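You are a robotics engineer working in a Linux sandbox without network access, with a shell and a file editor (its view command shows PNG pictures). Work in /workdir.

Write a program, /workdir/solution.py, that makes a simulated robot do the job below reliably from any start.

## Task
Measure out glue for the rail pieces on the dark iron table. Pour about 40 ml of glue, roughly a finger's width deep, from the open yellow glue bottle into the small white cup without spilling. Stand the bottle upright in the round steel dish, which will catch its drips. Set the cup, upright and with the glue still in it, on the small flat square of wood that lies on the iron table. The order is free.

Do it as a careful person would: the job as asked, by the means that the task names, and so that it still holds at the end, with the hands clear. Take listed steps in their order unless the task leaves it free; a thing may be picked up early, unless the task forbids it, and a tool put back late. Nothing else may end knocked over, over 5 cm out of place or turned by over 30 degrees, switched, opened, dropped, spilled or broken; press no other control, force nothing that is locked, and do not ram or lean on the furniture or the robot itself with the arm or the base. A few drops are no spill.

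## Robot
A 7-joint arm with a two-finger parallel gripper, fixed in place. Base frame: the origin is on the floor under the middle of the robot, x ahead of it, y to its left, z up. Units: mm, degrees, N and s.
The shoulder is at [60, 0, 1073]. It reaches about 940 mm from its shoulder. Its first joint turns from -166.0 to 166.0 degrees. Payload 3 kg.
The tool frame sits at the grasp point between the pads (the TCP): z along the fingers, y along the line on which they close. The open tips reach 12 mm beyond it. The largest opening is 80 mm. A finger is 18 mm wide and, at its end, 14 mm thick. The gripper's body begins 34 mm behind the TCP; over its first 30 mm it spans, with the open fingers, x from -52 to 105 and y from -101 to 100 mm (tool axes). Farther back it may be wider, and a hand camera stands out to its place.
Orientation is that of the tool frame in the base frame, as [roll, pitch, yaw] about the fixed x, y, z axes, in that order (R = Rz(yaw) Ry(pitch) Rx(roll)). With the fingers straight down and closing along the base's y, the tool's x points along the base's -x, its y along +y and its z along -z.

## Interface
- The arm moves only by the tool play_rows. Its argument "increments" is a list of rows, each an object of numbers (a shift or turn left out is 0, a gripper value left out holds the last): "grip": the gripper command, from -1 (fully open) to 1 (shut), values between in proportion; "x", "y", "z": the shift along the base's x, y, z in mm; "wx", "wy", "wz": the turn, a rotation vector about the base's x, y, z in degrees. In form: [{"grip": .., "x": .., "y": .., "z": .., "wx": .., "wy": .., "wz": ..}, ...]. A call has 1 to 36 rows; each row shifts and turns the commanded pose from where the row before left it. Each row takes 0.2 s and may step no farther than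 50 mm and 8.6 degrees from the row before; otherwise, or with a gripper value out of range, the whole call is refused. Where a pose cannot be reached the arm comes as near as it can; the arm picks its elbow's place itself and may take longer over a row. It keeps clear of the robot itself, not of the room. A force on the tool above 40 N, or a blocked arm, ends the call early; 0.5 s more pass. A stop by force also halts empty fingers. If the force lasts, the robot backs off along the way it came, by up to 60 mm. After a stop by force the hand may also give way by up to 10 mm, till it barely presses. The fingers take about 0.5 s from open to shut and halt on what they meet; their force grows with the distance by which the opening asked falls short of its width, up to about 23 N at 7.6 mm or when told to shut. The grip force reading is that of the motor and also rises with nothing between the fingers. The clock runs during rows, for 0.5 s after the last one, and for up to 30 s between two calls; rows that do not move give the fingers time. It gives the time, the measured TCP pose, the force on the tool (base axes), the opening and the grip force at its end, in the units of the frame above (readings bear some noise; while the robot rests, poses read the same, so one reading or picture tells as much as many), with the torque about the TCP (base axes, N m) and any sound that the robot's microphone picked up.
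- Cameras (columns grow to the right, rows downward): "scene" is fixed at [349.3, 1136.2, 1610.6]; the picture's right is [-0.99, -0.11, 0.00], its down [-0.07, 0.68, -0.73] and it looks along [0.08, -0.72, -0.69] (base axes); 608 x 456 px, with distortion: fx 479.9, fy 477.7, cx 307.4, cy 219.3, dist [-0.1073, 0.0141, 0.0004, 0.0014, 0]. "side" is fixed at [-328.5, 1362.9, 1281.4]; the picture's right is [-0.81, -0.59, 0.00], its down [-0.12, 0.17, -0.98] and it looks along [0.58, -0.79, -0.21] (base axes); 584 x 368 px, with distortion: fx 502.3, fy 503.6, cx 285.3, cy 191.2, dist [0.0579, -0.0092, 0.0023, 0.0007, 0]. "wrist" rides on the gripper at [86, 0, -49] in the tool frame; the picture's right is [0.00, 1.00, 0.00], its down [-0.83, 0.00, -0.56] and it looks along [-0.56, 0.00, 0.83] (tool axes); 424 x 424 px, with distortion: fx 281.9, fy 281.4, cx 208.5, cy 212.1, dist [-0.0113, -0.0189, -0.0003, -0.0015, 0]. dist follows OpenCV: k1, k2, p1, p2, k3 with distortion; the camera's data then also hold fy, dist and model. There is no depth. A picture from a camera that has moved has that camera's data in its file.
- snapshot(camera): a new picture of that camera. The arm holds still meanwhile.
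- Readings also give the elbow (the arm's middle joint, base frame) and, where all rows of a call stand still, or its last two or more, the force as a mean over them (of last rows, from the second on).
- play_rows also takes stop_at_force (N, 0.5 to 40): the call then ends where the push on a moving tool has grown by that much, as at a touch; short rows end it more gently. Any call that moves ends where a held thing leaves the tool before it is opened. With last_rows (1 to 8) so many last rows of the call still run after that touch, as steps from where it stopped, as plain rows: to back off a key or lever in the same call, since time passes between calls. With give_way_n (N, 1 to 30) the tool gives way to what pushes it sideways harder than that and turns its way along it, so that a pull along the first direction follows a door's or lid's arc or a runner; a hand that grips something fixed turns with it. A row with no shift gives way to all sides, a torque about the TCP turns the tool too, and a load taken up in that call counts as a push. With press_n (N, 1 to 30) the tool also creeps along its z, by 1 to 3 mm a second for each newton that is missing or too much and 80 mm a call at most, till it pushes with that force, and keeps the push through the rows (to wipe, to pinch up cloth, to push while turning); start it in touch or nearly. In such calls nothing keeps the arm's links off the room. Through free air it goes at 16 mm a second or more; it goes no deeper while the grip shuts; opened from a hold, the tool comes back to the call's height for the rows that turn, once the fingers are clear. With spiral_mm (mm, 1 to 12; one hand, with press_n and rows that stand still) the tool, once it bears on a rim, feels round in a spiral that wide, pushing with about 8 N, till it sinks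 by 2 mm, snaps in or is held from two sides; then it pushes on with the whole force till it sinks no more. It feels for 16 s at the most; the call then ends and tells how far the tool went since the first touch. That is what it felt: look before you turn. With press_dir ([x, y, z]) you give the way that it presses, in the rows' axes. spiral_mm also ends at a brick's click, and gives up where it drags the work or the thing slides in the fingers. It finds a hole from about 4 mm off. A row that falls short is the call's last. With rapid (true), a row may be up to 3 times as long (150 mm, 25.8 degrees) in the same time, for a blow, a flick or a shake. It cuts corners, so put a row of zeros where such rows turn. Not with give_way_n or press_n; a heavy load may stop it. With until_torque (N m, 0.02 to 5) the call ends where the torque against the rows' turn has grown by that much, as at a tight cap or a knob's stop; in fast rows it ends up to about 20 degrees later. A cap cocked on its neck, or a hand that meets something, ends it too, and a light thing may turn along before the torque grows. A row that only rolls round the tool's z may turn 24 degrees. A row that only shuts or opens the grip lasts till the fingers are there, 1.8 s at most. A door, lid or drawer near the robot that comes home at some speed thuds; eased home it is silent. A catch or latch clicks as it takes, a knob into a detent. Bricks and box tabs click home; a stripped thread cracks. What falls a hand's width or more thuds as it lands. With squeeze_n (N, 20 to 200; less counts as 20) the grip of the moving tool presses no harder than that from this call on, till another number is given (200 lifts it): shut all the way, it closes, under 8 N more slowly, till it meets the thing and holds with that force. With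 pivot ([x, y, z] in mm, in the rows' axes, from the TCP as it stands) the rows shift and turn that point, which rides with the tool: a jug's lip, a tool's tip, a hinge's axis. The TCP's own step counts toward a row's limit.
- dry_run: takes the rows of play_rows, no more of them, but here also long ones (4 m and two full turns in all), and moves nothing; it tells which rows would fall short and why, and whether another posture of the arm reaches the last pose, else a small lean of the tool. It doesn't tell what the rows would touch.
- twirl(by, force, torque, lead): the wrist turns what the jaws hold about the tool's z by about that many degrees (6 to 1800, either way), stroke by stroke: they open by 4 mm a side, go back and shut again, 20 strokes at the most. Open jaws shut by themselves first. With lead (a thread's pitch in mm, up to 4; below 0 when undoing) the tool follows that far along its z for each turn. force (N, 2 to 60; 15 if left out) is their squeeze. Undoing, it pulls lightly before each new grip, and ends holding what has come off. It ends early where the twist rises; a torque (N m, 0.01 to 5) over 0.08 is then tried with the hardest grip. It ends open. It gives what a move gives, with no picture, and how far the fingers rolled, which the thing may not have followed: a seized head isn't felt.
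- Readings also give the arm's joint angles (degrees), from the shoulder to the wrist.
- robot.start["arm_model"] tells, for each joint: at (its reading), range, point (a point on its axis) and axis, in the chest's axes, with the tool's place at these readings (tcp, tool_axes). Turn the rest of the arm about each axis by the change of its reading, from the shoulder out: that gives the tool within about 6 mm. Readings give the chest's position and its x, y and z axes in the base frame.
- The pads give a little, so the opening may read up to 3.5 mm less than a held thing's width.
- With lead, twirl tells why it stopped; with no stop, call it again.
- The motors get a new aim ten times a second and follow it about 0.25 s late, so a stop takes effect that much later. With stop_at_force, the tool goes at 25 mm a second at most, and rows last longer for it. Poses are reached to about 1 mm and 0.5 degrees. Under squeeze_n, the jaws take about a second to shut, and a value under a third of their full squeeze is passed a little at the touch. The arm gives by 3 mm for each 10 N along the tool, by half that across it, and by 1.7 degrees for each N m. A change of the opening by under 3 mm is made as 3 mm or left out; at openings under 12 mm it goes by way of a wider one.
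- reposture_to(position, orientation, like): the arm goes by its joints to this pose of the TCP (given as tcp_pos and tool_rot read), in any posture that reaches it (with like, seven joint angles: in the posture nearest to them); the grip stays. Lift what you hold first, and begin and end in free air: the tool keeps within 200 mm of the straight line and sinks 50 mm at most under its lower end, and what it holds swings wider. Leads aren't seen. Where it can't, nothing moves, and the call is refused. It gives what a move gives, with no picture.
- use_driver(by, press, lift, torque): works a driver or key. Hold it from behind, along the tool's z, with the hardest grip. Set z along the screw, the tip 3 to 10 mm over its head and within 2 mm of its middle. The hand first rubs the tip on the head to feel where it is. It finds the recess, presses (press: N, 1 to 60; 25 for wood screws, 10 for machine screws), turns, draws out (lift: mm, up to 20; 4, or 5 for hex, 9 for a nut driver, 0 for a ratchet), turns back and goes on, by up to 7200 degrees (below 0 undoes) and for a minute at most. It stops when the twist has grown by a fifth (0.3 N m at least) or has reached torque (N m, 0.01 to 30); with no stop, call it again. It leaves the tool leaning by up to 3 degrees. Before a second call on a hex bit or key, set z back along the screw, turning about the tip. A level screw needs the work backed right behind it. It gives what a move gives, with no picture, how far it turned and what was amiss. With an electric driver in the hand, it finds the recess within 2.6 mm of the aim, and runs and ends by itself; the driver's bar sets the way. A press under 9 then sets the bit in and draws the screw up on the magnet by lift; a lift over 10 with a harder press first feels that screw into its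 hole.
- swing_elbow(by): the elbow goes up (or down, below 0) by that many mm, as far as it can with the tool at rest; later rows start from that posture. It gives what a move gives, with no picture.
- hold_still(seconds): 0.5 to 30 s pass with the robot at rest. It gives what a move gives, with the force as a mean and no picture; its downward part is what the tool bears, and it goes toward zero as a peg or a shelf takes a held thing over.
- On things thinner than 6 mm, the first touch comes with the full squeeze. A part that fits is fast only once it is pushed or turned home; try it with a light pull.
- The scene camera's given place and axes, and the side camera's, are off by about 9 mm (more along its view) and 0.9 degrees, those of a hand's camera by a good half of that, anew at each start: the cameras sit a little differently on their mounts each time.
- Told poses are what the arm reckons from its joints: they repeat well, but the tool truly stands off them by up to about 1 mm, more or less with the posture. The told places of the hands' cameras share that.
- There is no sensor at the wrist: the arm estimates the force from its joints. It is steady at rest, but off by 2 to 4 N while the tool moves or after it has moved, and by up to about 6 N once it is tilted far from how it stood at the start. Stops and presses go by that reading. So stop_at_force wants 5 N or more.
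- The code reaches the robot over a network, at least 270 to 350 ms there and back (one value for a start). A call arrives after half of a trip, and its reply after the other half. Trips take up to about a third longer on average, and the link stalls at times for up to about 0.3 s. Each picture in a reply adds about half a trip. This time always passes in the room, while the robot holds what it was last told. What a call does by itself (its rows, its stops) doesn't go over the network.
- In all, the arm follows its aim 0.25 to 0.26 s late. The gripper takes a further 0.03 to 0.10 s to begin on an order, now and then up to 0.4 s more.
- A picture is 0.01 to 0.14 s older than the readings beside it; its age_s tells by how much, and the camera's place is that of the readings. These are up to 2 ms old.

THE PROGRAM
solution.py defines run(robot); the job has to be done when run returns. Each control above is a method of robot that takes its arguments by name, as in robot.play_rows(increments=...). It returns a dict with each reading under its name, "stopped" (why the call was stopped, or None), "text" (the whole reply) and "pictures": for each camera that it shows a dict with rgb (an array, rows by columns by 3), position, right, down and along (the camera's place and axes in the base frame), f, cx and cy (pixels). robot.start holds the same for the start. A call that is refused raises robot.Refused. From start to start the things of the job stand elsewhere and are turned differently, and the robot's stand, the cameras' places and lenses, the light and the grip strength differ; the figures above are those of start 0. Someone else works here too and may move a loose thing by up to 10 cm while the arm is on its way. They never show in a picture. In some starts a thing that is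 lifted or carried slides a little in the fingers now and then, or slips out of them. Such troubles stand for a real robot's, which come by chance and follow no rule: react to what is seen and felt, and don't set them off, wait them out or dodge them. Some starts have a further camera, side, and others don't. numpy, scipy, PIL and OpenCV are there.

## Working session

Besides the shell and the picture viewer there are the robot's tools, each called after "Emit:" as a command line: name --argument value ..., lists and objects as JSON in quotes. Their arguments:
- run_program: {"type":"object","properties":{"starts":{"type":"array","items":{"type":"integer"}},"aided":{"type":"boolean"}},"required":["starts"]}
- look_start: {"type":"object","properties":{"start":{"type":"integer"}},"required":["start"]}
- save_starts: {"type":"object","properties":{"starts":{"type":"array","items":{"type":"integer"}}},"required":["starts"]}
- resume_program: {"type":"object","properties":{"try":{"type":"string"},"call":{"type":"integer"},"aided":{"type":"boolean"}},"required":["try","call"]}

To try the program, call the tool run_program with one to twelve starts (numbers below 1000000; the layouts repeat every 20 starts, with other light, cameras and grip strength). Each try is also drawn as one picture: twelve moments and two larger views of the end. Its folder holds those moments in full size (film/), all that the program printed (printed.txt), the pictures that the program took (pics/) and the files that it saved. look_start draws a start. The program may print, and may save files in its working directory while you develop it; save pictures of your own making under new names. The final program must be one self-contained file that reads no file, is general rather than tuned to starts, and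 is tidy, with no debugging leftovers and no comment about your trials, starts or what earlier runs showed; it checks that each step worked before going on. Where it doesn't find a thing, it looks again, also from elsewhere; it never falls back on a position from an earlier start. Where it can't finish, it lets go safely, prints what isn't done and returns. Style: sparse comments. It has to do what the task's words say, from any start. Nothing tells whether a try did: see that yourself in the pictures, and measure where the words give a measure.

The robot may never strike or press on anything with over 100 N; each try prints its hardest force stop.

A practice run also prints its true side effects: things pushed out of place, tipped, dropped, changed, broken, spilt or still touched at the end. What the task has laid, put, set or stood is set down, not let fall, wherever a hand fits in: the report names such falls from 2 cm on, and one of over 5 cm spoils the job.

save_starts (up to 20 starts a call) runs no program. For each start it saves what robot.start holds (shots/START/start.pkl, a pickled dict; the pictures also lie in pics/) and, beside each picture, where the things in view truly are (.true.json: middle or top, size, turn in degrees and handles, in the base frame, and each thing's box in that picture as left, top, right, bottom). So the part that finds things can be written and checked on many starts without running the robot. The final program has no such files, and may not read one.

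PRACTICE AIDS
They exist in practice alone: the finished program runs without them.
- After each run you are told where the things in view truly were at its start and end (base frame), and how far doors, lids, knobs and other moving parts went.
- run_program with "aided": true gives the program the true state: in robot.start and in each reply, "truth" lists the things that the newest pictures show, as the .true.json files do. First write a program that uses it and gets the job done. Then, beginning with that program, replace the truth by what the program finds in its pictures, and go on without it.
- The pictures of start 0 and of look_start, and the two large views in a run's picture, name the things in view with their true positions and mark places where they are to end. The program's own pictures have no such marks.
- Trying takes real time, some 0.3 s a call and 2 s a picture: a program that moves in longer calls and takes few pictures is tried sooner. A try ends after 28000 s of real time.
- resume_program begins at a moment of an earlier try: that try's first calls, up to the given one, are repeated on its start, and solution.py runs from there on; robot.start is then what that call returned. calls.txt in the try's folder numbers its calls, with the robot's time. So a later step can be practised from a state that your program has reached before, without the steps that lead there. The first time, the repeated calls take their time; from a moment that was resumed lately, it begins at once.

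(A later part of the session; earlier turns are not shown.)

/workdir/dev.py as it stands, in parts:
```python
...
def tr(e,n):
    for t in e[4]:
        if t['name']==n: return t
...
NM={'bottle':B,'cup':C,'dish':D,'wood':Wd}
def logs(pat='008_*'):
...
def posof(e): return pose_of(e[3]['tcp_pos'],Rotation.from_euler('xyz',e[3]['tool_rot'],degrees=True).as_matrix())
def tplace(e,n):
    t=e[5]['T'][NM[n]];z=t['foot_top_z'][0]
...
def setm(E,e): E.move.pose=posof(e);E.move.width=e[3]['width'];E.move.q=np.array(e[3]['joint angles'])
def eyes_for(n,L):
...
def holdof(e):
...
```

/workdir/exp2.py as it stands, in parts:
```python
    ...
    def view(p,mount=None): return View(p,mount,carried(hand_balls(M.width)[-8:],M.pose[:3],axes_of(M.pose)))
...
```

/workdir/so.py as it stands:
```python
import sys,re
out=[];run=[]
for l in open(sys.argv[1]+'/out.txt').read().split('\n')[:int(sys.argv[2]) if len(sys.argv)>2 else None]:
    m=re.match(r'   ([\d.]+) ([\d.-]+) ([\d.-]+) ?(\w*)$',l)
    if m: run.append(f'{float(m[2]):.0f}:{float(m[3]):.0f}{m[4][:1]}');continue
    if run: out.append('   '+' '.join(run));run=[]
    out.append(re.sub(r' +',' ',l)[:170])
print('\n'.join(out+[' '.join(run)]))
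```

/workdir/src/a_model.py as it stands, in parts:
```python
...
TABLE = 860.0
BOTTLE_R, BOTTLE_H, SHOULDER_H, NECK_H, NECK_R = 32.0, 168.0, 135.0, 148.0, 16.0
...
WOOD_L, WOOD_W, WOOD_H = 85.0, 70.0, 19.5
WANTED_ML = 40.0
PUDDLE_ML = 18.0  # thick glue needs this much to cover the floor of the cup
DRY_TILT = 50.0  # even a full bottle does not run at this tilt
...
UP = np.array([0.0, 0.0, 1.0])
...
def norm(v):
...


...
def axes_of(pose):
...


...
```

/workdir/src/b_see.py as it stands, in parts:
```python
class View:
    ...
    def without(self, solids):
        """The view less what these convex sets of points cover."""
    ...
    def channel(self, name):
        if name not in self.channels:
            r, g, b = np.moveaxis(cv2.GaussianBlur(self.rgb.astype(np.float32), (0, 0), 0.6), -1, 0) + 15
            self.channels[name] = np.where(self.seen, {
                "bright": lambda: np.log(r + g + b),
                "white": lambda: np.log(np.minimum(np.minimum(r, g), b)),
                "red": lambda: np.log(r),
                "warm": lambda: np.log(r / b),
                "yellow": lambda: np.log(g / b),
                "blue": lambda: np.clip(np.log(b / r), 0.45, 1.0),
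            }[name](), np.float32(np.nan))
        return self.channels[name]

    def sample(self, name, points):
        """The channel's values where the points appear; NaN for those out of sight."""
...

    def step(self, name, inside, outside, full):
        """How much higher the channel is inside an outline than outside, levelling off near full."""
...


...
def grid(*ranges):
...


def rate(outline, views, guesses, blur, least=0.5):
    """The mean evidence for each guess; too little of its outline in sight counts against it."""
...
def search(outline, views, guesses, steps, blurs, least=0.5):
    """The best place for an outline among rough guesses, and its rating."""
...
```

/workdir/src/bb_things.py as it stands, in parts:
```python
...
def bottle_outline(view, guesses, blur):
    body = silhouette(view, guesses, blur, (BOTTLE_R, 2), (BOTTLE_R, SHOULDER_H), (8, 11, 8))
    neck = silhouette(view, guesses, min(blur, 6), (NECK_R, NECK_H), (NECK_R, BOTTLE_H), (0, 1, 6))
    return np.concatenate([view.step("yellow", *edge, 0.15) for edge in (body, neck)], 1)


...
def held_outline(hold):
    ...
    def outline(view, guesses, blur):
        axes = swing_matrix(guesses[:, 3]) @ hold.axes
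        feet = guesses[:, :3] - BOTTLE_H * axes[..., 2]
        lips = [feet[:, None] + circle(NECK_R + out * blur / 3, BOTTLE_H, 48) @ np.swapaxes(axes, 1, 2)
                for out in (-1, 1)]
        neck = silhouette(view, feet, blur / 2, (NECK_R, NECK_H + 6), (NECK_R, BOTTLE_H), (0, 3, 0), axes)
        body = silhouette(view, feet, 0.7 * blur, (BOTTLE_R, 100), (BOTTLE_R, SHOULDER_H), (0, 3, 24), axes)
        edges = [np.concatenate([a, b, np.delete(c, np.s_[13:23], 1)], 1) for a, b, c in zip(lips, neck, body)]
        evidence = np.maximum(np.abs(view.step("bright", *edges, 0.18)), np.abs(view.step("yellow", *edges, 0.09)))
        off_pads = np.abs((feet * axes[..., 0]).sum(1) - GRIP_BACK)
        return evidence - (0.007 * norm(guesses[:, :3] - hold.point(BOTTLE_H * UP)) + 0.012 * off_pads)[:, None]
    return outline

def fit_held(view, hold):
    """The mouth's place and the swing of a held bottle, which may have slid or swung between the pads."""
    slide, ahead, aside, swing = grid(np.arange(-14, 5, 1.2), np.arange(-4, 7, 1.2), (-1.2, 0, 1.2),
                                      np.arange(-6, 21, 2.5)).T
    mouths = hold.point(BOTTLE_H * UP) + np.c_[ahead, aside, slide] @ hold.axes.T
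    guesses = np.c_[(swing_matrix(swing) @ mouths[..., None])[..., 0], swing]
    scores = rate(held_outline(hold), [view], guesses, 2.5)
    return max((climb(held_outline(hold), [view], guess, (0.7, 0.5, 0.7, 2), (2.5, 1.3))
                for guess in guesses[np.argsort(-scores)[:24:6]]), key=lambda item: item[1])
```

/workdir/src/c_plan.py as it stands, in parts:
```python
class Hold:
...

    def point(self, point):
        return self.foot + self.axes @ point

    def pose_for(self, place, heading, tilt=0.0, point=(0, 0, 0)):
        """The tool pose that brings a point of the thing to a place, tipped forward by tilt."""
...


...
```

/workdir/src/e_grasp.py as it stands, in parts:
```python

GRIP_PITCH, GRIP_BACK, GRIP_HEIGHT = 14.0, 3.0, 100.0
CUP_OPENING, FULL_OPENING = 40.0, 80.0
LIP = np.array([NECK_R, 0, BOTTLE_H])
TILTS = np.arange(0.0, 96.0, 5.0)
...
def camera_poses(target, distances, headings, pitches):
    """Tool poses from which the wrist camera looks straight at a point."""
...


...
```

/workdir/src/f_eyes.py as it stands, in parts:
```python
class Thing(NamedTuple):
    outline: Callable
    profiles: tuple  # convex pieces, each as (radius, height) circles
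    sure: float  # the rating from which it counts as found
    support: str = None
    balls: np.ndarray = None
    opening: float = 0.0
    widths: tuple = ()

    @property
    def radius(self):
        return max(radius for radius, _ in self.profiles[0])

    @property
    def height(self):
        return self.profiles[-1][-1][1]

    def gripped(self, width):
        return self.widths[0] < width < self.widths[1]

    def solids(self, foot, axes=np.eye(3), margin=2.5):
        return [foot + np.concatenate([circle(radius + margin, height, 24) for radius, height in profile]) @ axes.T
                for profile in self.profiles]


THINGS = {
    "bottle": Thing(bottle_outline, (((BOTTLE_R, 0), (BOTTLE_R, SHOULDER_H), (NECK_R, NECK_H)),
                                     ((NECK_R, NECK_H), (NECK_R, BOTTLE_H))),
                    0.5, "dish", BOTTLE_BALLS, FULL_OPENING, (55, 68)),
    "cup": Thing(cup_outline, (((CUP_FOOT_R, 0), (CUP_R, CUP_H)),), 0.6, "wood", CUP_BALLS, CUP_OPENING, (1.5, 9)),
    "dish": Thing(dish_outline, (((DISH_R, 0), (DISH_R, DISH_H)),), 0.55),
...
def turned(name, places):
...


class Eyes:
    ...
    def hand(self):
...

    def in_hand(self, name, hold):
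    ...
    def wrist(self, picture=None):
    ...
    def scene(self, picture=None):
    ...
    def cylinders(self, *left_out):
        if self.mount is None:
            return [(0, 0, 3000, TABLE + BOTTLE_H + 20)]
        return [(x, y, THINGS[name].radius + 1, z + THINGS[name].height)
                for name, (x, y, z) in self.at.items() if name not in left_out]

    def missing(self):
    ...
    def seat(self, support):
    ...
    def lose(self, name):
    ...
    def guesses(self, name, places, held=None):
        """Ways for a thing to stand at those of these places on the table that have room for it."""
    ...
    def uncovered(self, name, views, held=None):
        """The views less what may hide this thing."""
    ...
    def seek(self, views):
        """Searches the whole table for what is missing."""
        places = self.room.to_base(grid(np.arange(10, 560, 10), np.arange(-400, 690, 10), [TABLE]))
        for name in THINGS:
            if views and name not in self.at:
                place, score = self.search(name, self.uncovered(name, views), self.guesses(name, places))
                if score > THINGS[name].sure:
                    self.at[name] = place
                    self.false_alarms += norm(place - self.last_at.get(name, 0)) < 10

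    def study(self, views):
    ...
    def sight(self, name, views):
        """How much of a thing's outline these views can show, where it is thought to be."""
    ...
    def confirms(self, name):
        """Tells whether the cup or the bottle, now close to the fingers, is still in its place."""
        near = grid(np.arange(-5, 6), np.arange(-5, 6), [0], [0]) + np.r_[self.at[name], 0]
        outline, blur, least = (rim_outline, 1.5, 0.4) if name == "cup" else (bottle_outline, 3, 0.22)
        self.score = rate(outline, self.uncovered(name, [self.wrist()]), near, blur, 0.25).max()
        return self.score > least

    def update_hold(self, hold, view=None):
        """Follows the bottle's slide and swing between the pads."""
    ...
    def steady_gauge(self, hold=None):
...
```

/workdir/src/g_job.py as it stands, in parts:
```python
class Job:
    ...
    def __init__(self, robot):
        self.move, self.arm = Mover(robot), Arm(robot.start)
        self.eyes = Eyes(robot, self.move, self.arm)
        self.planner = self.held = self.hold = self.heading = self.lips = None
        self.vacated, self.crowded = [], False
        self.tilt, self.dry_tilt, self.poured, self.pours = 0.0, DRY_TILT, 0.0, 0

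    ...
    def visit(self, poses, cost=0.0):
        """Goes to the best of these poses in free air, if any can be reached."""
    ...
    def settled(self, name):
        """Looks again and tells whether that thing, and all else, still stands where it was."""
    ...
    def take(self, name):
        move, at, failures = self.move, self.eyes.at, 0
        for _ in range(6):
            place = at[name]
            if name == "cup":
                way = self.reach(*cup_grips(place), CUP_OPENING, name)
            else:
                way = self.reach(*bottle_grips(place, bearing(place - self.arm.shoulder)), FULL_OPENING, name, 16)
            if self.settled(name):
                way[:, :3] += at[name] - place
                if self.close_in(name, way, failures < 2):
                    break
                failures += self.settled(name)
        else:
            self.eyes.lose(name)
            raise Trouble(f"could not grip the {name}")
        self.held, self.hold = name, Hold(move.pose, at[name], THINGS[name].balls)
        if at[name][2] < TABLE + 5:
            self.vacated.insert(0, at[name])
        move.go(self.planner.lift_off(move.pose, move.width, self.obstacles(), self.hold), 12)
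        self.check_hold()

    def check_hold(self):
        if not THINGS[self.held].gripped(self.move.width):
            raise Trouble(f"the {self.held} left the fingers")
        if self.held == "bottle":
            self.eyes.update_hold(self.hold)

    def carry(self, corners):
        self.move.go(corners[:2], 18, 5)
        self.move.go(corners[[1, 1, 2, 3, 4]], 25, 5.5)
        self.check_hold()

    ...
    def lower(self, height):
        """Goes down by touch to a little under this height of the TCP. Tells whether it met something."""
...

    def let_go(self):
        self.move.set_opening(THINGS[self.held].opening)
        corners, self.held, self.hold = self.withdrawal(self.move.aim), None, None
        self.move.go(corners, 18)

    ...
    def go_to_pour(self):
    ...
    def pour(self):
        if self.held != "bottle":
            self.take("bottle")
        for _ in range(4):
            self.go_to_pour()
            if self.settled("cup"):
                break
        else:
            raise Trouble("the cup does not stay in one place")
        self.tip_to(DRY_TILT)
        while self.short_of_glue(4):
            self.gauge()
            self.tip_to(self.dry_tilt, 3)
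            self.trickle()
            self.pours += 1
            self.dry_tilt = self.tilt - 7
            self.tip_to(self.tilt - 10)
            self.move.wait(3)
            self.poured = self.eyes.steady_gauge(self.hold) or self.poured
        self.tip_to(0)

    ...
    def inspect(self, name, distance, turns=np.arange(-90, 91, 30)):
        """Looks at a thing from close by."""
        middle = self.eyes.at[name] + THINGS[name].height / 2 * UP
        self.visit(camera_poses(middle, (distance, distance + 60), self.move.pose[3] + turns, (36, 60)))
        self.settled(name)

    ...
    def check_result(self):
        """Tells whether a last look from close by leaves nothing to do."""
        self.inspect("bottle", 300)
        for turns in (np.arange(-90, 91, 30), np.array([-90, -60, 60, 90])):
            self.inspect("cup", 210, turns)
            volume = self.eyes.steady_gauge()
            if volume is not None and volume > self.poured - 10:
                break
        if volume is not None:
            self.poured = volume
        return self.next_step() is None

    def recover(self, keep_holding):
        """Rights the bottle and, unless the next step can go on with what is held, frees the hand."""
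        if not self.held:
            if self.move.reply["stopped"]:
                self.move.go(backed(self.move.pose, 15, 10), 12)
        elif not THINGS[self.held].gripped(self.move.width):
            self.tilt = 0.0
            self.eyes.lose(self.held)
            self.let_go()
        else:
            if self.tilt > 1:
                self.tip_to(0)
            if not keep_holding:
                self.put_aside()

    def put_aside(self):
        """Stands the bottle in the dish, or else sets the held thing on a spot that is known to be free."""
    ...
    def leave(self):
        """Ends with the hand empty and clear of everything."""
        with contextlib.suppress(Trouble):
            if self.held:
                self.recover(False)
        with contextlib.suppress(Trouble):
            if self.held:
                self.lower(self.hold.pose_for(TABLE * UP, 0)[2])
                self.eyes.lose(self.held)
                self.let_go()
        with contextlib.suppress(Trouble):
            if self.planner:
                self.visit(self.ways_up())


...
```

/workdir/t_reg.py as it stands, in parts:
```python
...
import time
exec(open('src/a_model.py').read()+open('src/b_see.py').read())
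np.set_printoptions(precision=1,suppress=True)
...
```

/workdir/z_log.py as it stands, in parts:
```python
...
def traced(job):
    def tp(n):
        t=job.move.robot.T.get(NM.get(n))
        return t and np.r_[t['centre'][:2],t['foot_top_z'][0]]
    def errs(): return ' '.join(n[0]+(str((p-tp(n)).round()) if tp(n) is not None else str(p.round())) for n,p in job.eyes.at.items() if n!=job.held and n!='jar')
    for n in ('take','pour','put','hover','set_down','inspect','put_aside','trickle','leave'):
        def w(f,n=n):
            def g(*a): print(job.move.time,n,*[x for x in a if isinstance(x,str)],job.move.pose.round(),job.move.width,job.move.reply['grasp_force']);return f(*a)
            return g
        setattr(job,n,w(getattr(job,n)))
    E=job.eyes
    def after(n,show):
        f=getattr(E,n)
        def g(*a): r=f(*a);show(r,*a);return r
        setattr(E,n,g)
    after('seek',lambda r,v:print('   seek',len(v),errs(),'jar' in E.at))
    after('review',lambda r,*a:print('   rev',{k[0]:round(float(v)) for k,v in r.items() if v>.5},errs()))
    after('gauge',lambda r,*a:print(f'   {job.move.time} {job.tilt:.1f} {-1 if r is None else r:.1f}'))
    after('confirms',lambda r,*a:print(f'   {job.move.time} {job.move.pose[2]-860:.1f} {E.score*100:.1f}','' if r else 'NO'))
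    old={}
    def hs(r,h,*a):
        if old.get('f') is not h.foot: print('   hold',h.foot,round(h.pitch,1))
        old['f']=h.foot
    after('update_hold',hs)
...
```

View /workdir/v/a.png

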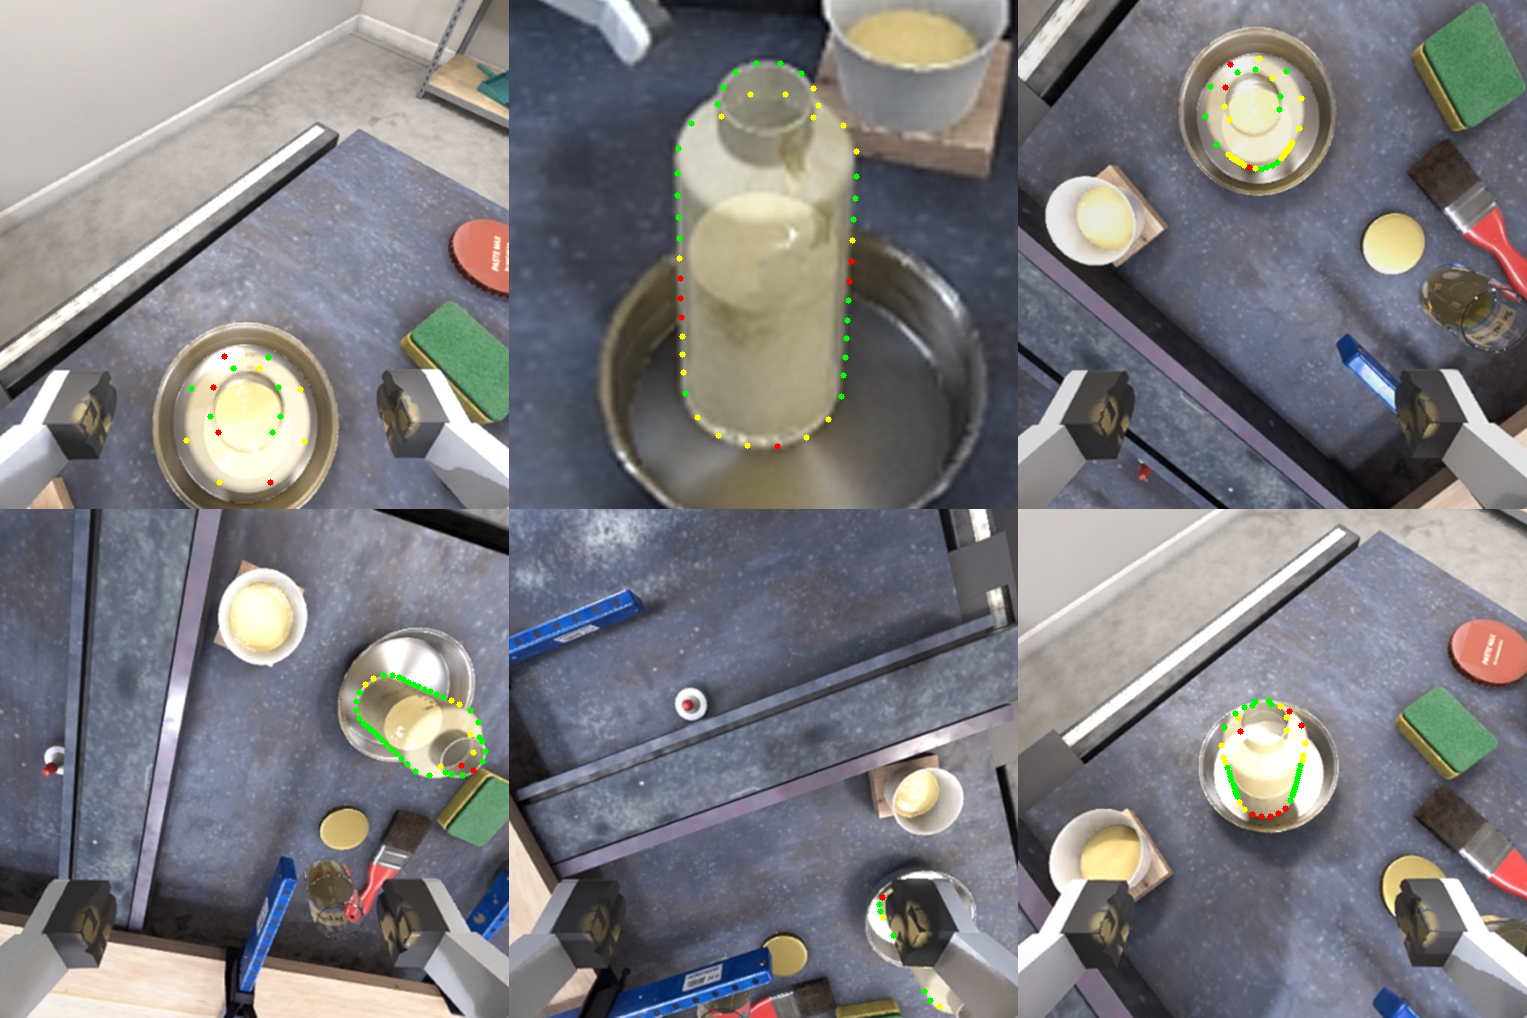

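```bash
cd /workdir; python - <<'E'
import re
def sub(f,a,b):
    s=open(f).read();assert s.count(a)==1,(f,a,s.count(a));open(f,'w').write(s.replace(a,b))
sub('src/b_see.py','''                "yellow": lambda: np.log(g / b),
''','''                "yellow": lambda: np.log(g / b),
                "green": lambda: np.log(g / r),
''')
sub('src/bb_things.py','''    return np.concatenate([view.step("yellow", *edge, 0.15) for edge in (body, neck)], 1)
''','''    inside, outside = np.concatenate([body, neck], 2)
    return view.step("yellow", inside, outside, 0.15) - np.clip(6 * view.sample("green", inside) - 0.7, 0, 1.5)
''')
E
cat > t_b2.py <<'E'
from dev import *
# bottle rating in / out of the dish, for pairs and triples of views
near=grid(np.arange(-36,37,6),np.arange(-36,37,6),[0]);near=near[norm(near)<37]
R={0:[],1:[]};F=[]
for n,L in logs(sys.argv[1]):
    E=eyes_for(n,L)
    for i,e in enumerate(L):
        if e[1]!='scene' or 'survey' in e[0] or e[5]['held']=='bottle':continue
        w=L[i-1] if L[i-1][1]=='wrist' and L[i-1][3]['time_s']==e[3]['time_s'] else L[i+1]
        setm(E,w);held=w[5]['held'];cover=E.in_hand(held,holdof(w));E.scene_mount=e[5]['sm']
        V=[E.wrist(w[2]).without(cover),E.scene(e[2]).without(cover)]
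        E.at={k:tplace(e,k) for k in NM};U=E.uncovered('bottle',V,held)
        ind=E.at['bottle'][2]>865
        g,sc=E.search('bottle',U,turned('bottle',E.seat('dish')+near))
        if ind or norm(E.at['bottle']-E.at['dish'])>130: R[int(ind)].append((n[4:],i,round(sc,2),round(norm(g-E.at['bottle'])),round(E.sight('bottle',U),1)))
print('empty',np.percentile([x[2] for x in R[0]],[50,90,100])*100,len(R[0]))
print('in',np.percentile([x[2] for x in R[1]],[0,10,50,90])*100,len(R[1]));print([x for x in R[1] if x[2]<.5 or x[3]>6])
E
python t_b2.py '0[01][09]_*' & python t_seek.py bottle; wait
```

```text
start0 5 bottle [0.  2.3] 0.73/0.40[456. 321.] 1s
start12 5 bottle [ 1.5 -1.6] 0.82/0.50[377. 669.] 1s
start2 5 bottle [-3.3 -0.9] 0.61/0.36[363. 307.] 1s
start3 5 bottle [ 1.7 -0.6] 0.77/0.50[461. 322.] 1s
start4 5 bottle [-2.   2.7] 0.63/0.43[460. 322.] 1s
start5 5 bottle [-2.2 -1.4] 0.63/0.44[357. 308.] 1s
start6 5 bottle [-1.7 -1. ] 0.63/0.40[461. 322.] 1s
start7 5 bottle [ 0.9 -0.9] 0.57/0.41[456. 321.] 1s
empty [14. 18. 20.] 64
in [26.  43.6 58.5 67. ] 54
[('start5', 60, np.float64(0.47), 3, np.float64(1.0)), ('start8', 60, np.float64(0.49), 3, np.float64(1.1)), ('start15', 75, np.float64(0.47), 1, np.float64(1.8)), ('start15', 77, np.float64(0.26), 35, np.float64(1.3)), ('start15', 79, np.float64(0.39), 5, np.float64(1.0)), ('start15', 84, np.float64(0.45), 2, np.float64(2.0)), ('start15', 112, np.float64(0.47), 2, np.float64(1.8)), ('start15', 116, np.float64(0.37), 8, np.float64(1.0)), ('start16', 75, np.float64(0.42), 1, np.float64(1.3)), ('start16', 80, np.float64(0.43), 4, np.float64(0.4)), ('start16', 84, np.float64(0.46), 3, np.float64(2.0)), ('start17', 88, np.float64(0.42), 2, np.float64(2.0)), ('start17', 90, np.float64(0.49), 2, np.float64(1.3))]
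```

```bash
cd /workdir; python so.py runs/010_start15 | cut -c1-260 | tail -32; python t_g2.py 010_start15:66,80,81
```

```text
 rev {} c[-1. 1. 0.] d[-1. 0. 0.] w[-0. 2. 0.]
 rev {} b[-1. 1. 0.] c[-1. 1. 0.] d[-1. 0. 0.] w[-0. 2. 0.]
192.3 inspect bottle [ 697. 149. 1066. -96. 0. 14.] 80.0 0.0
 rev {} b[-1. 1. 0.] c[-1. 1. 0.] d[-1. 0. 0.] w[-0. 2. 0.]
196.3 inspect cup [ 697. 149. 1172. -96. -0. 60.] 80.0 0.0
 rev {} b[-1. 1. 0.] c[-1. 1. 0.] d[-1. 0. 0.] w[-0. 2. 0.]
   0:33 0:33 0:34
200.4 pour [ 488. 22. 1030. -96. -0. 60.] 80.0 0.0
200.4 take bottle [ 488. 22. 1030. -96. -0. 60.] 80.0 0.0
 rev {'b': 3} b[-1. -1. 0.] c[-1. 1. 0.] d[-1. 0. 0.] w[-0. 2. 0.]
   154:57 144:57 135:56 125:49 115:68 116:65
 hold [-97.6 -0.6 28.1] 14.1
 rev {} c[-1. 1. 0.] d[-1. 1. 0.] w[-0. 2. 0.]
   50:38
241.3 trickle [461. 57. 980. -72. -0. 85.] 60.9 38.6
   71:38 72:38 72:39 73:39 74:40 64:38 64:38 64:38
261.8 put bottle [ 455. 75. 1057. -72. -1. 15.] 60.9 38.7
261.8 hover dish [ 455. 75. 1057. -72. -1. 15.] 60.9 38.7
266.5 set_down dish [ 693. 123. 1026. -72. -0. 14.] 60.9 39.0
 rev {} c[-2. 1. 0.] d[-1. 1. 0.] w[-0. 2. 0.]
 rev {} c[-2. 1. 0.] d[-1. 1. 0.] w[-0. 2. 0.]
 stop 277.2 stopped in row 19: the force on the tool changed by as much [692.8, 123.1, 975.3] 60.9 [-1.7, -1.0, 0.5]
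 rev {} c[-2. 1. 0.] d[-1. 0. 0.] w[-0. 2. 0.]
 rev {'b': 2} b[-2. 1. 0.] c[-2. 1. 0.] d[-1. 0. 0.] w[-0. 2. 0.]
282.8 inspect bottle [ 684. 148. 1067. -72. -0. 14.] 79.8 0.1
 rev {'b': 2} b[-1. -1. 0.] c[-2. 1. 0.] d[-1. 0. 0.] w[-0. 2. 0.]
286.2 inspect cup [ 656. 228. 1141. -72. -0. 36.] 79.8 0.0
 rev {} b[-1. -1. 0.] c[-2. 1. 0.] d[-1. 0. 0.] w[-0. 2. 0.]
   0:39 0:39 0:39
Done, with about 39 ml in the cup.

Traceback (most recent call last):
  File "/workdir/t_g2.py", line 8, in <module>
    e=G[i];setm(E,e);h=holdof(e);E.at={k:tplace(e,k) for k in NM};pic=e[2];E.wrist=lambda: Eyes.wrist(E,pic)
      ~^^^
IndexError: list index out of range
```

View /workdir/v/a.png

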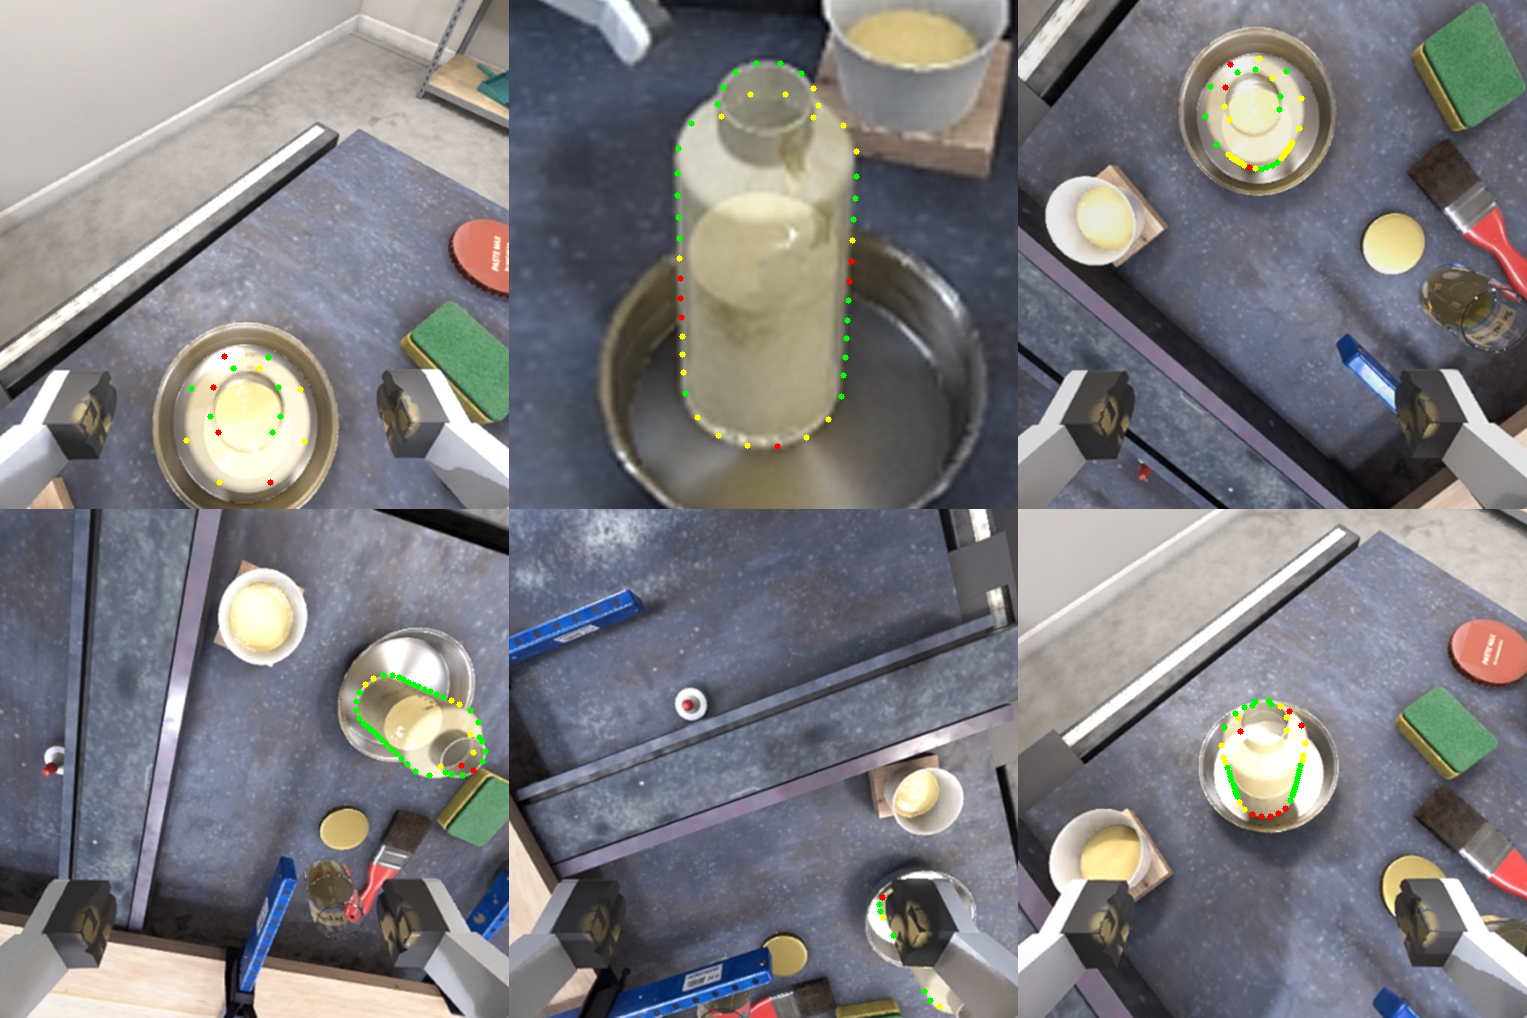

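```bash
cd /workdir; cat t_g2.py; python - <<'E'
from dev import *
for n,L in logs('010_start15'):
    G=[(i,e[0],e[3]['time_s']) for i,e in enumerate(L) if 'gauge' in e[0]]
    print(len(G),[(k,g[0],g[1][:5]) for k,g in enumerate(G)][-22:])
E
```

```text
from dev import *
from lib import crop
ims=[]
for spec in sys.argv[1:]:
  s,idx=spec.split(':');n,L=next(logs(s));E=eyes_for(n,L)
  G=[e for e in L if e[0].endswith('gauge') or e[0]=='check_result']
  for i in map(int,idx.split(',')):
    e=G[i];setm(E,e);h=holdof(e);E.at={k:tplace(e,k) for k in NM};pic=e[2];E.wrist=lambda: Eyes.wrist(E,pic)
    vol=E.gauge(h);v=E.wrist();v2=v.without(E.in_hand(h and 'bottle',h));v.rgb=np.where(v2.seen[...,None],v.rgb,(v.rgb*.75).astype(np.uint8))
    im=big(v,3);c=E.at['cup'];poly(im,v,c+circle(CUP_R,CUP_H),(0,255,0),3)
    z=brentq(lambda l:volume_at(l)-40,3,50);poly(im,v,c+circle(cup_inner_radius(z),z),(0,0,255),3)
    im=crop(im,v.project(c+30*UP)*3,260,330);cv2.putText(im,f"{s[9:]}.{i} {e[5]['tilt']:.0f} {vol and round(vol)}",(4,18),0,.6,(255,0,0),2);ims.append(im)
while len(ims)%4: ims.append(ims[0]*0)
cv2.imwrite('v/a.png',np.vstack([np.hstack(ims[i:i+4]) for i in range(0,len(ims),4)]))
48 [(26, 60, 'trick'), (27, 61, 'trick'), (28, 62, 'trick'), (29, 63, 'trick'), (30, 64, 'pour/'), (31, 65, 'pour/'), (32, 66, 'pour/'), (33, 80, 'check'), (34, 81, 'check'), (35, 82, 'check'), (36, 95, 'pour/'), (37, 96, 'trick'), (38, 97, 'trick'), (39, 98, 'trick'), (40, 99, 'trick'), (41, 100, 'trick'), (42, 101, 'pour/'), (43, 102, 'pour/'), (44, 103, 'pour/'), (45, 117, 'check'), (46, 118, 'check'), (47, 119, 'check')]
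```

```bash
cd /workdir; python t_g2.py 010_start15:32,33,44,45
```

```text
(no output)
```

View /workdir/v/a.png

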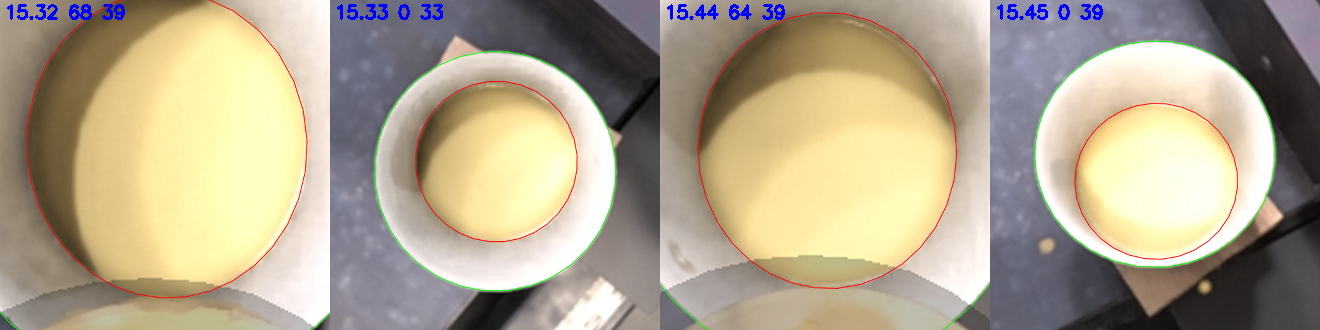

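```bash
cd /workdir; cat > t_h3.py <<'E'
from dev import *
def one(a):
    n,L=a;E=eyes_for(n,L);h=None;o=[]
    for i,e in enumerate(L):
        if e[5]['held']!='bottle': h=None;continue
        if e[1]!='wrist' or not tr(e,B) or not('gauge' in e[0] or 'check_hold' in e[0]):continue
        if h is None: h=holdof(e)
        if 'trickle' in e[0] and i%3: continue
        setm(E,e);E.update_hold(h,E.wrist(e[2]));t=tr(e,B);p=posof(e);c=(np.array(t['centre'])-p[:3])@axes_of(p)
        o.append((*(h.point(84*UP)-c),h.pitch-(p[5]-t['tilt']) if p[5]>35 else 0))
    o=np.array(o)
    return f'{n} {len(o)} mean {o.mean(0)} max {np.abs(o).max(0)}' if len(o) else ''
from multiprocessing import Pool
if __name__=='__main__':
    cv2.setNumThreads(1)
    with Pool(2) as P: print(*P.map(one,list(logs('0[01][09]_*'))),sep='\n')
E
export OMP_NUM_THREADS=1; time python t_h3.py
python - <<'E'
def sub(f,a,b):
    s=open(f).read();assert s.count(a)==1,(f,a,s.count(a));open(f,'w').write(s.replace(a,b))
sub('src/bb_things.py','''        return evidence - (0.007 * norm(guesses[:, :3] - hold.point(BOTTLE_H * UP)) + 0.012 * off_pads)[:, None]
''','''        change = 0.005 * norm(guesses[:, :3] - hold.point(BOTTLE_H * UP)) + 0.008 * np.abs(guesses[:, 3])
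        return evidence - (change + 0.012 * off_pads)[:, None]
''')
sub('src/bb_things.py','''grid(np.arange(-14, 5, 1.2), np.arange(-4, 7, 1.2), (-1.2, 0, 1.2),
                                      np.arange(-6, 21, 2.5)).T''','''grid(np.arange(-24, 5, 1.2), np.arange(-4, 7, 1.2), (-1.2, 0, 1.2),
                                      np.arange(-5, 18, 2.5)).T''')
E
time python t_h3.py
```

```text
009_start11 25 mean [ 0.5 -0.1  0.8 -0.3] max [1.2 1.1 1.6 0.7]
009_start13 38 mean [ 1.  -0.3  0.9  0.9] max [2.  0.9 2.3 2. ]
009_start5 17 mean [-0.6  0.6 -2.1 -0. ] max [1.3 1.3 2.8 0.4]
009_start8 17 mean [ 0.4 -0.2  0.1 -0.4] max [1.  1.5 1.  1.2]
009_start9 24 mean [ 0.2  0.1  0.2 -0. ] max [1.5 0.8 2.9 0.6]
010_start10 16 mean [ 0.3  0.4  0.7 -0.8] max [1.3 0.9 1.6 1.3]
010_start13 16 mean [-0.1 -0.1  0.6  0.7] max [0.9 0.6 1.9 1.3]
010_start15 26 mean [0.5 0.1 1.1 0. ] max [1.4 0.9 1.8 0.5]
010_start16 17 mean [0.8 0.2 6.9 3.9] max [3.1 1.2 9.3 7.4]
010_start17 19 mean [-0.8  1.8 -0.7 -0.3] max [2.2 2.7 1.8 0.8]
010_start18 17 mean [-0.  -0.3  0.7  0.1] max [0.4 1.5 1.5 0.4]

009_start11 25 mean [ 0.5 -0.1  0.8 -0.3] max [1.2 1.1 1.6 0.7]
009_start13 38 mean [ 1.  -0.3  0.6  0.6] max [1.9 1.3 4.  1.9]
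009_start5 17 mean [-0.6  0.6 -2.1 -0. ] max [1.3 1.3 2.8 0.4]
009_start8 17 mean [ 0.5 -0.3  0.2 -0.3] max [1.  1.5 1.  1.2]
009_start9 24 mean [ 0.2  0.2 -0.2 -0.3] max [1.4 0.9 2.9 0.6]
010_start10 16 mean [ 0.3  0.5  0.6 -0.8] max [1.3 0.9 1.1 1.3]
010_start13 16 mean [-0.1 -0.1  0.9  0.8] max [0.8 0.6 1.9 1.5]
010_start15 26 mean [0.5 0.1 1.1 0. ] max [1.4 0.9 1.8 0.5]
010_start16 17 mean [0.4 0.1 6.4 3.2] max [2.8 1.1 8.3 5.1]
010_start17 19 mean [-0.7  1.8 -0.4 -0.1] max [2.2 2.7 1.6 0.6]
010_start18 17 mean [-0.  -0.3  0.7  0.1] max [0.4 1.5 1.5 0.4]
real	0m33.132s
user	0m54.955s
sys	0m4.657s

real	0m34.770s
user	0m59.744s
sys	0m3.335s
```

```bash
cd /workdir; python - <<'E'
def sub(f,a,b):
    s=open(f).read();assert s.count(a)==1,(f,a,s.count(a));open(f,'w').write(s.replace(a,b))
sub('src/bb_things.py','''    return view.step("yellow", inside, outside, 0.15) - np.clip(6 * view.sample("green", inside) - 0.7, 0, 1.5)
''','''    evidence = view.step("yellow", inside, outside, 0.15) - np.clip(6 * view.sample("green", inside) - 0.7, 0, 1.5)
    return evidence * np.where(guesses[:, 2:3] > TABLE + 5, 1.4, 1)  # the dish mirrors the yellow and dulls the edge
''')
sub('src/c_plan.py','''    def point(self, point):
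''','''    @property
    def height(self):
        """How far over its foot the thing is gripped."""
        return -self.foot @ self.axes[:, 2]

    def point(self, point):
''')
sub('src/a_model.py','''WANTED_ML = 40.0
''','''GRIP_PITCH, GRIP_BACK, GRIP_HEIGHT, HIGHEST_GRIP = 14.0, 3.0, 100.0, 119.0  # on the bottle
CUP_OPENING, FULL_OPENING = 40.0, 80.0
WANTED_ML = 40.0
''')
sub('src/e_grasp.py','''GRIP_PITCH, GRIP_BACK, GRIP_HEIGHT = 14.0, 3.0, 100.0
CUP_OPENING, FULL_OPENING = 40.0, 80.0
''','')
f='src/f_eyes.py'
sub(f,'''                for name, (x, y, z) in self.at.items() if name not in left_out]''','''                for name, (x, y, z) in {**self.last_at, **self.at}.items() if name not in left_out]''')
sub(f,'''        """Searches the whole table for what is missing."""
''','''        """Searches the whole table for what is missing; far from where it last stood it must be plain to see."""
''')
sub(f,'''                if score > THINGS[name].sure:
                    self.at[name] = place
                    self.false_alarms += norm(place - self.last_at.get(name, 0)) < 10
''','''                shift = norm(place - self.last_at[name]) if name in self.last_at and score > 0 else None
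                if score > THINGS[name].sure + 0.12 * (shift is not None and shift > 150):
                    self.at[name] = place
                    self.false_alarms += shift is not None and shift < 10
''')
sub(f,'''        self.score = rate(outline, self.uncovered(name, [self.wrist()]), near, blur, 0.25).max()
        return self.score > least
''','''        return rate(outline, self.uncovered(name, [self.wrist()]), near, blur, 0.25).max() > least
''')
f='src/g_job.py'
sub(f,'self.vacated, self.crowded = [], False','self.vacated, self.crowded, self.regrips = [], False, 0')
sub(f,'''        self.check_hold()

    def check_hold(self):''','''        self.check_hold()
        if self.needs_new_grip():
            self.set_back(at[name])
            self.take(name)

    def needs_new_grip(self):
        """Tells whether the bottle has slid so far that its shoulder is close to the pads."""
        slid = self.held == "bottle" and self.hold.height > HIGHEST_GRIP and self.regrips < 3
        self.regrips += slid
        return slid

    def check_hold(self):''')
sub(f,'''    def let_go(self):''','''    def set_back(self, place):
        self.lower(self.hold.pose_for(place, 0)[2])
        self.let_go()

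    def let_go(self):''')
sub(f,'''            self.go_to_pour()
            if self.settled("cup"):''','''            self.go_to_pour()
            if self.needs_new_grip():
                return self.put_aside()
            if self.settled("cup"):''')
sub(f,'''        self.visit(camera_poses(middle, (distance, distance + 60), self.move.pose[3] + turns, (36, 60)))
''','''        poses = camera_poses(middle, (distance, distance + 60), self.move.pose[3] + turns, (34, 46, 60))
        self.visit(poses, poses[:, 5] / 30)
''')
sub(f,'''        for turns in (np.arange(-90, 91, 30), np.array([-90, -60, 60, 90])):
            self.inspect("cup", 210, turns)
            volume = self.eyes.steady_gauge()
            if volume is not None and volume > self.poured - 10:
                break
        if volume is not None:
            self.poured = volume
''','''        volumes = [self.poured]
        for turns in (np.arange(-90, 91, 30), np.array([-90, -60, 60, 90])):
            self.inspect("cup", 210, turns)
            volume = self.eyes.steady_gauge()
            if volume is not None:
                volumes.append(volume)
                if abs(volume - self.poured) < 4:
                    break
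        self.poured = float(np.median(volumes))
''')
sub(f,'''            self.tilt = 0.0
            self.eyes.lose(self.held)
            self.let_go()
''','''            self.tilt = 0.0
            self.lose_held()
            self.let_go()
''')
sub(f,'''    def recover(self, keep_holding):''','''    def lose_held(self):
        """Notes that the held thing will have to be looked for, under the hand."""
        self.eyes.at[self.held] = np.r_[(self.move.pose[:3] + axes_of(self.move.pose) @ self.hold.foot)[:2], TABLE]
        self.eyes.lose(self.held)

    def recover(self, keep_holding):''')
sub(f,'''                self.lower(self.hold.pose_for(TABLE * UP, 0)[2])
                self.eyes.lose(self.held)
                self.let_go()
''','''                self.lose_held()
                self.set_back(TABLE * UP)
''')
sub('z_log.py',"{E.score*100:.1f}","1.0")
sub('z_log.py',"'put_aside','trickle','leave'","'put_aside','set_back','trickle','leave'")
E
cat fake.py; bash ft.sh 0 20 150
```

```text
from dev import *
from lib import load
import time,traceback
LAY=pickle.load(open('lay.pkl','rb'))
NM={'bottle':B,'cup':C,'dish':D,'wood':Wd}
def layout(s,rng=None):
    o,yaw,T=LAY[s]
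    if abs(yaw+45)<5:o,yaw=(372,-80),-45
    elif abs(yaw)<5 and o[0]<340:o,yaw=(320,256),0
    room=Room(o,yaw);at={n:np.r_[T[k]['centre'][:2],TABLE] for n,k in NM.items()};at['jar']=room.to_base([460,319,TABLE])
    def ok(n,p,m=0):
        r=THINGS[n].radius*(.75 if n=='wood' else 1);l=room.to_table(p)
        if l[0]<r*.8: return False
        for box in FURNITURE[1:]:
            if box[2,0]<TABLE+THINGS[n].height and norm(np.maximum(0,np.maximum(box[:2,0]-l[:2],l[:2]-box[:2,1])))<r+m: return False
        return all(norm(p-q)>r+THINGS[k].radius*(.75 if k=='wood' else 1)+m for k,q in at.items() if k!=n)
    for n in NM:
        for d in np.arange(0,40,2):
            c=[p for p in at[n]+d*unit(np.arange(0,360,30.)) if ok(n,p,1)]
            if c: at[n]=c[0];break
    if rng is not None:
        n=rng.choice(list(NM))
        for _ in range(200):
            p=at[n]+rng.uniform(40,100)*unit(rng.uniform(0,360))
            if ok(n,p,5): at[n]=p;break
        print('  moved',n,room.to_table(at[n])[:2],end=' ')
    return room,at
class Fake:
    class Refused(Exception):pass
    def __init__(s,d):
        s.start=d;s.arm=Arm(d);s.q=np.array(d['joint angles'],float);s.t=0;s.w=80;s.job=None
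        p,R=s.arm.forward(s.q)[:2];s.p,s.R=np.array(d['tcp_pos']),Rotation.from_euler('xyz',d['tool_rot'],degrees=True).as_matrix();s.floor=None
    def reply(s,stop=None):
        p,R=s.arm.forward(s.q)[:2]
        return {'stopped':stop,'width':s.w,'joint angles':s.q,'tcp_pos':p,'tool_rot':Rotation.from_matrix(R).as_euler('xyz',degrees=True),'time_s':s.t}
    def play_rows(s,increments,stop_at_force=None):
        assert 1<=len(increments)<=36
        for k,r in enumerate(increments):
            d=np.array([r.get(k,0) for k in 'xyz']);w=np.array([r.get('w'+k,0) for k in 'xyz']);assert norm(d)<50 and norm(w)<8.6,(d,w)
            if 'grip' in r: s.w=(1-r['grip'])*40 or (4 if s.w<50 else 62)
            s.p=s.p+d;s.R=Rotation.from_rotvec(w,degrees=True).as_matrix()@s.R;s.t+=.2
            s.q=s.arm.solve(s.q[None],pose_of(s.p,s.R)[None],4)[0][0]
            if stop_at_force and k==len(increments)-3: return s.reply('touch')
        s.t+=.85
        return s.reply()
    def hold_still(s,seconds): s.t+=seconds;return s.reply()
    def reposture_to(s,position,orientation,like):
        s.p=np.array(position);s.R=Rotation.from_euler('xyz',orientation,degrees=True).as_matrix();s.q=np.array(like);s.t+=4;print('R',end='');return s.reply()
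class FE(Eyes):
    def wrist(s,p=None): return None
    def find_room(s,v): s.room=s.T[0];return True
    def study(s,v): s.mount=np.zeros(6);s.at.update(s.T[1]);s.vol=0;print('v',len(v),end=' ')
    def review(s,*a): return {n:0 for n in NM}
    def align_scene(s): pass
    def confirms(s,n): return True
    def update_hold(s,h): pass
    def gauge(s,hold=None):
        if hold and s.move.pose[5]-hold.pitch>80: s.vol+=2.5*(s.vol<40)
        return s.vol
import dev
dev.Eyes=FE
def trial(s,rng=None):
    print(s,end=' ');FE.T=layout(s,rng);r=Fake(load(s));j=Job(r);t=time.time()
    for n in ('take','pour','put'):
        def w(f,n=n):
            def g(*a): print(n[:2]+''.join(x[0] for x in a),end=' ');return f(*a)
            return g
        setattr(j,n,w(getattr(j,n)))
    rec=j.recover
    def rc(t):
        if 'short' in str(t): print([f.name for f in traceback.extract_tb(t.__traceback__) if f.name not in 'g step work go'],j.move.q,j.move.pose-j.move.aim)
        rec(t)
    
    try: j.work();print(j.undone(),end='')
    except Trouble as e: print('GAVE UP',e,end='')
    print(f' t={r.t:.0f} cpu={time.time()-t:.0f};',flush=True);return j
if __name__=='__main__':
    for s in eval(sys.argv[1]): trial(s%20,np.random.default_rng(s) if s>=20 else None)
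0 v 5 puc tac po tab Rpub [] t=136 cpu=3;
2 v 5 puc tac po tab pub [] t=134 cpu=3;
4 v 5 puc tac po tab pub [] t=137 cpu=3;
6 v 5 puc tac po tab pub [] t=139 cpu=3;
8 v 5 puc tac po tab pub [] t=132 cpu=3;
10 v 5 puc tac po tab pub [] t=133 cpu=2;
12 v 5 puc tac Rpo tab Rpub [] t=145 cpu=3;
14 v 5 puc tac po tab pub [] t=137 cpu=3;
16 v 5 puc tac po tab pub [] t=137 cpu=3;
18 v 5 puc tac po tab pub [] t=135 cpu=3;
1 v 5 puc tac po tab Rpub [] t=133 cpu=3;
3 v 5 puc tac po tab pub [] t=136 cpu=3;
5 v 5 puc tac po tab pub [] t=135 cpu=4;
7 v 5 puc tac po tab pub [] t=139 cpu=3;
9 v 5 puc tac po tab Rpub [] t=140 cpu=3;
11 v 5 puc tac po tab pub [] t=137 cpu=3;
13 v 5 puc tac po tab pub [] t=137 cpu=3;
15 v 5 puc tac po tab pub [] t=132 cpu=2;
17 v 5 puc tac po tab pub [] t=138 cpu=2;
19 v 5 puc tac po tab pub [] t=137 cpu=3;
```

```bash
cd /workdir; rm -rf runs/*/pics; cat src/*.py z_log.py > solution.py; python -c "import solution"; cp solution.py keep_011.py; df -h /workdir | tail -1
```

```text
/dev/vda        252G  2.6G   79G   4% /
```

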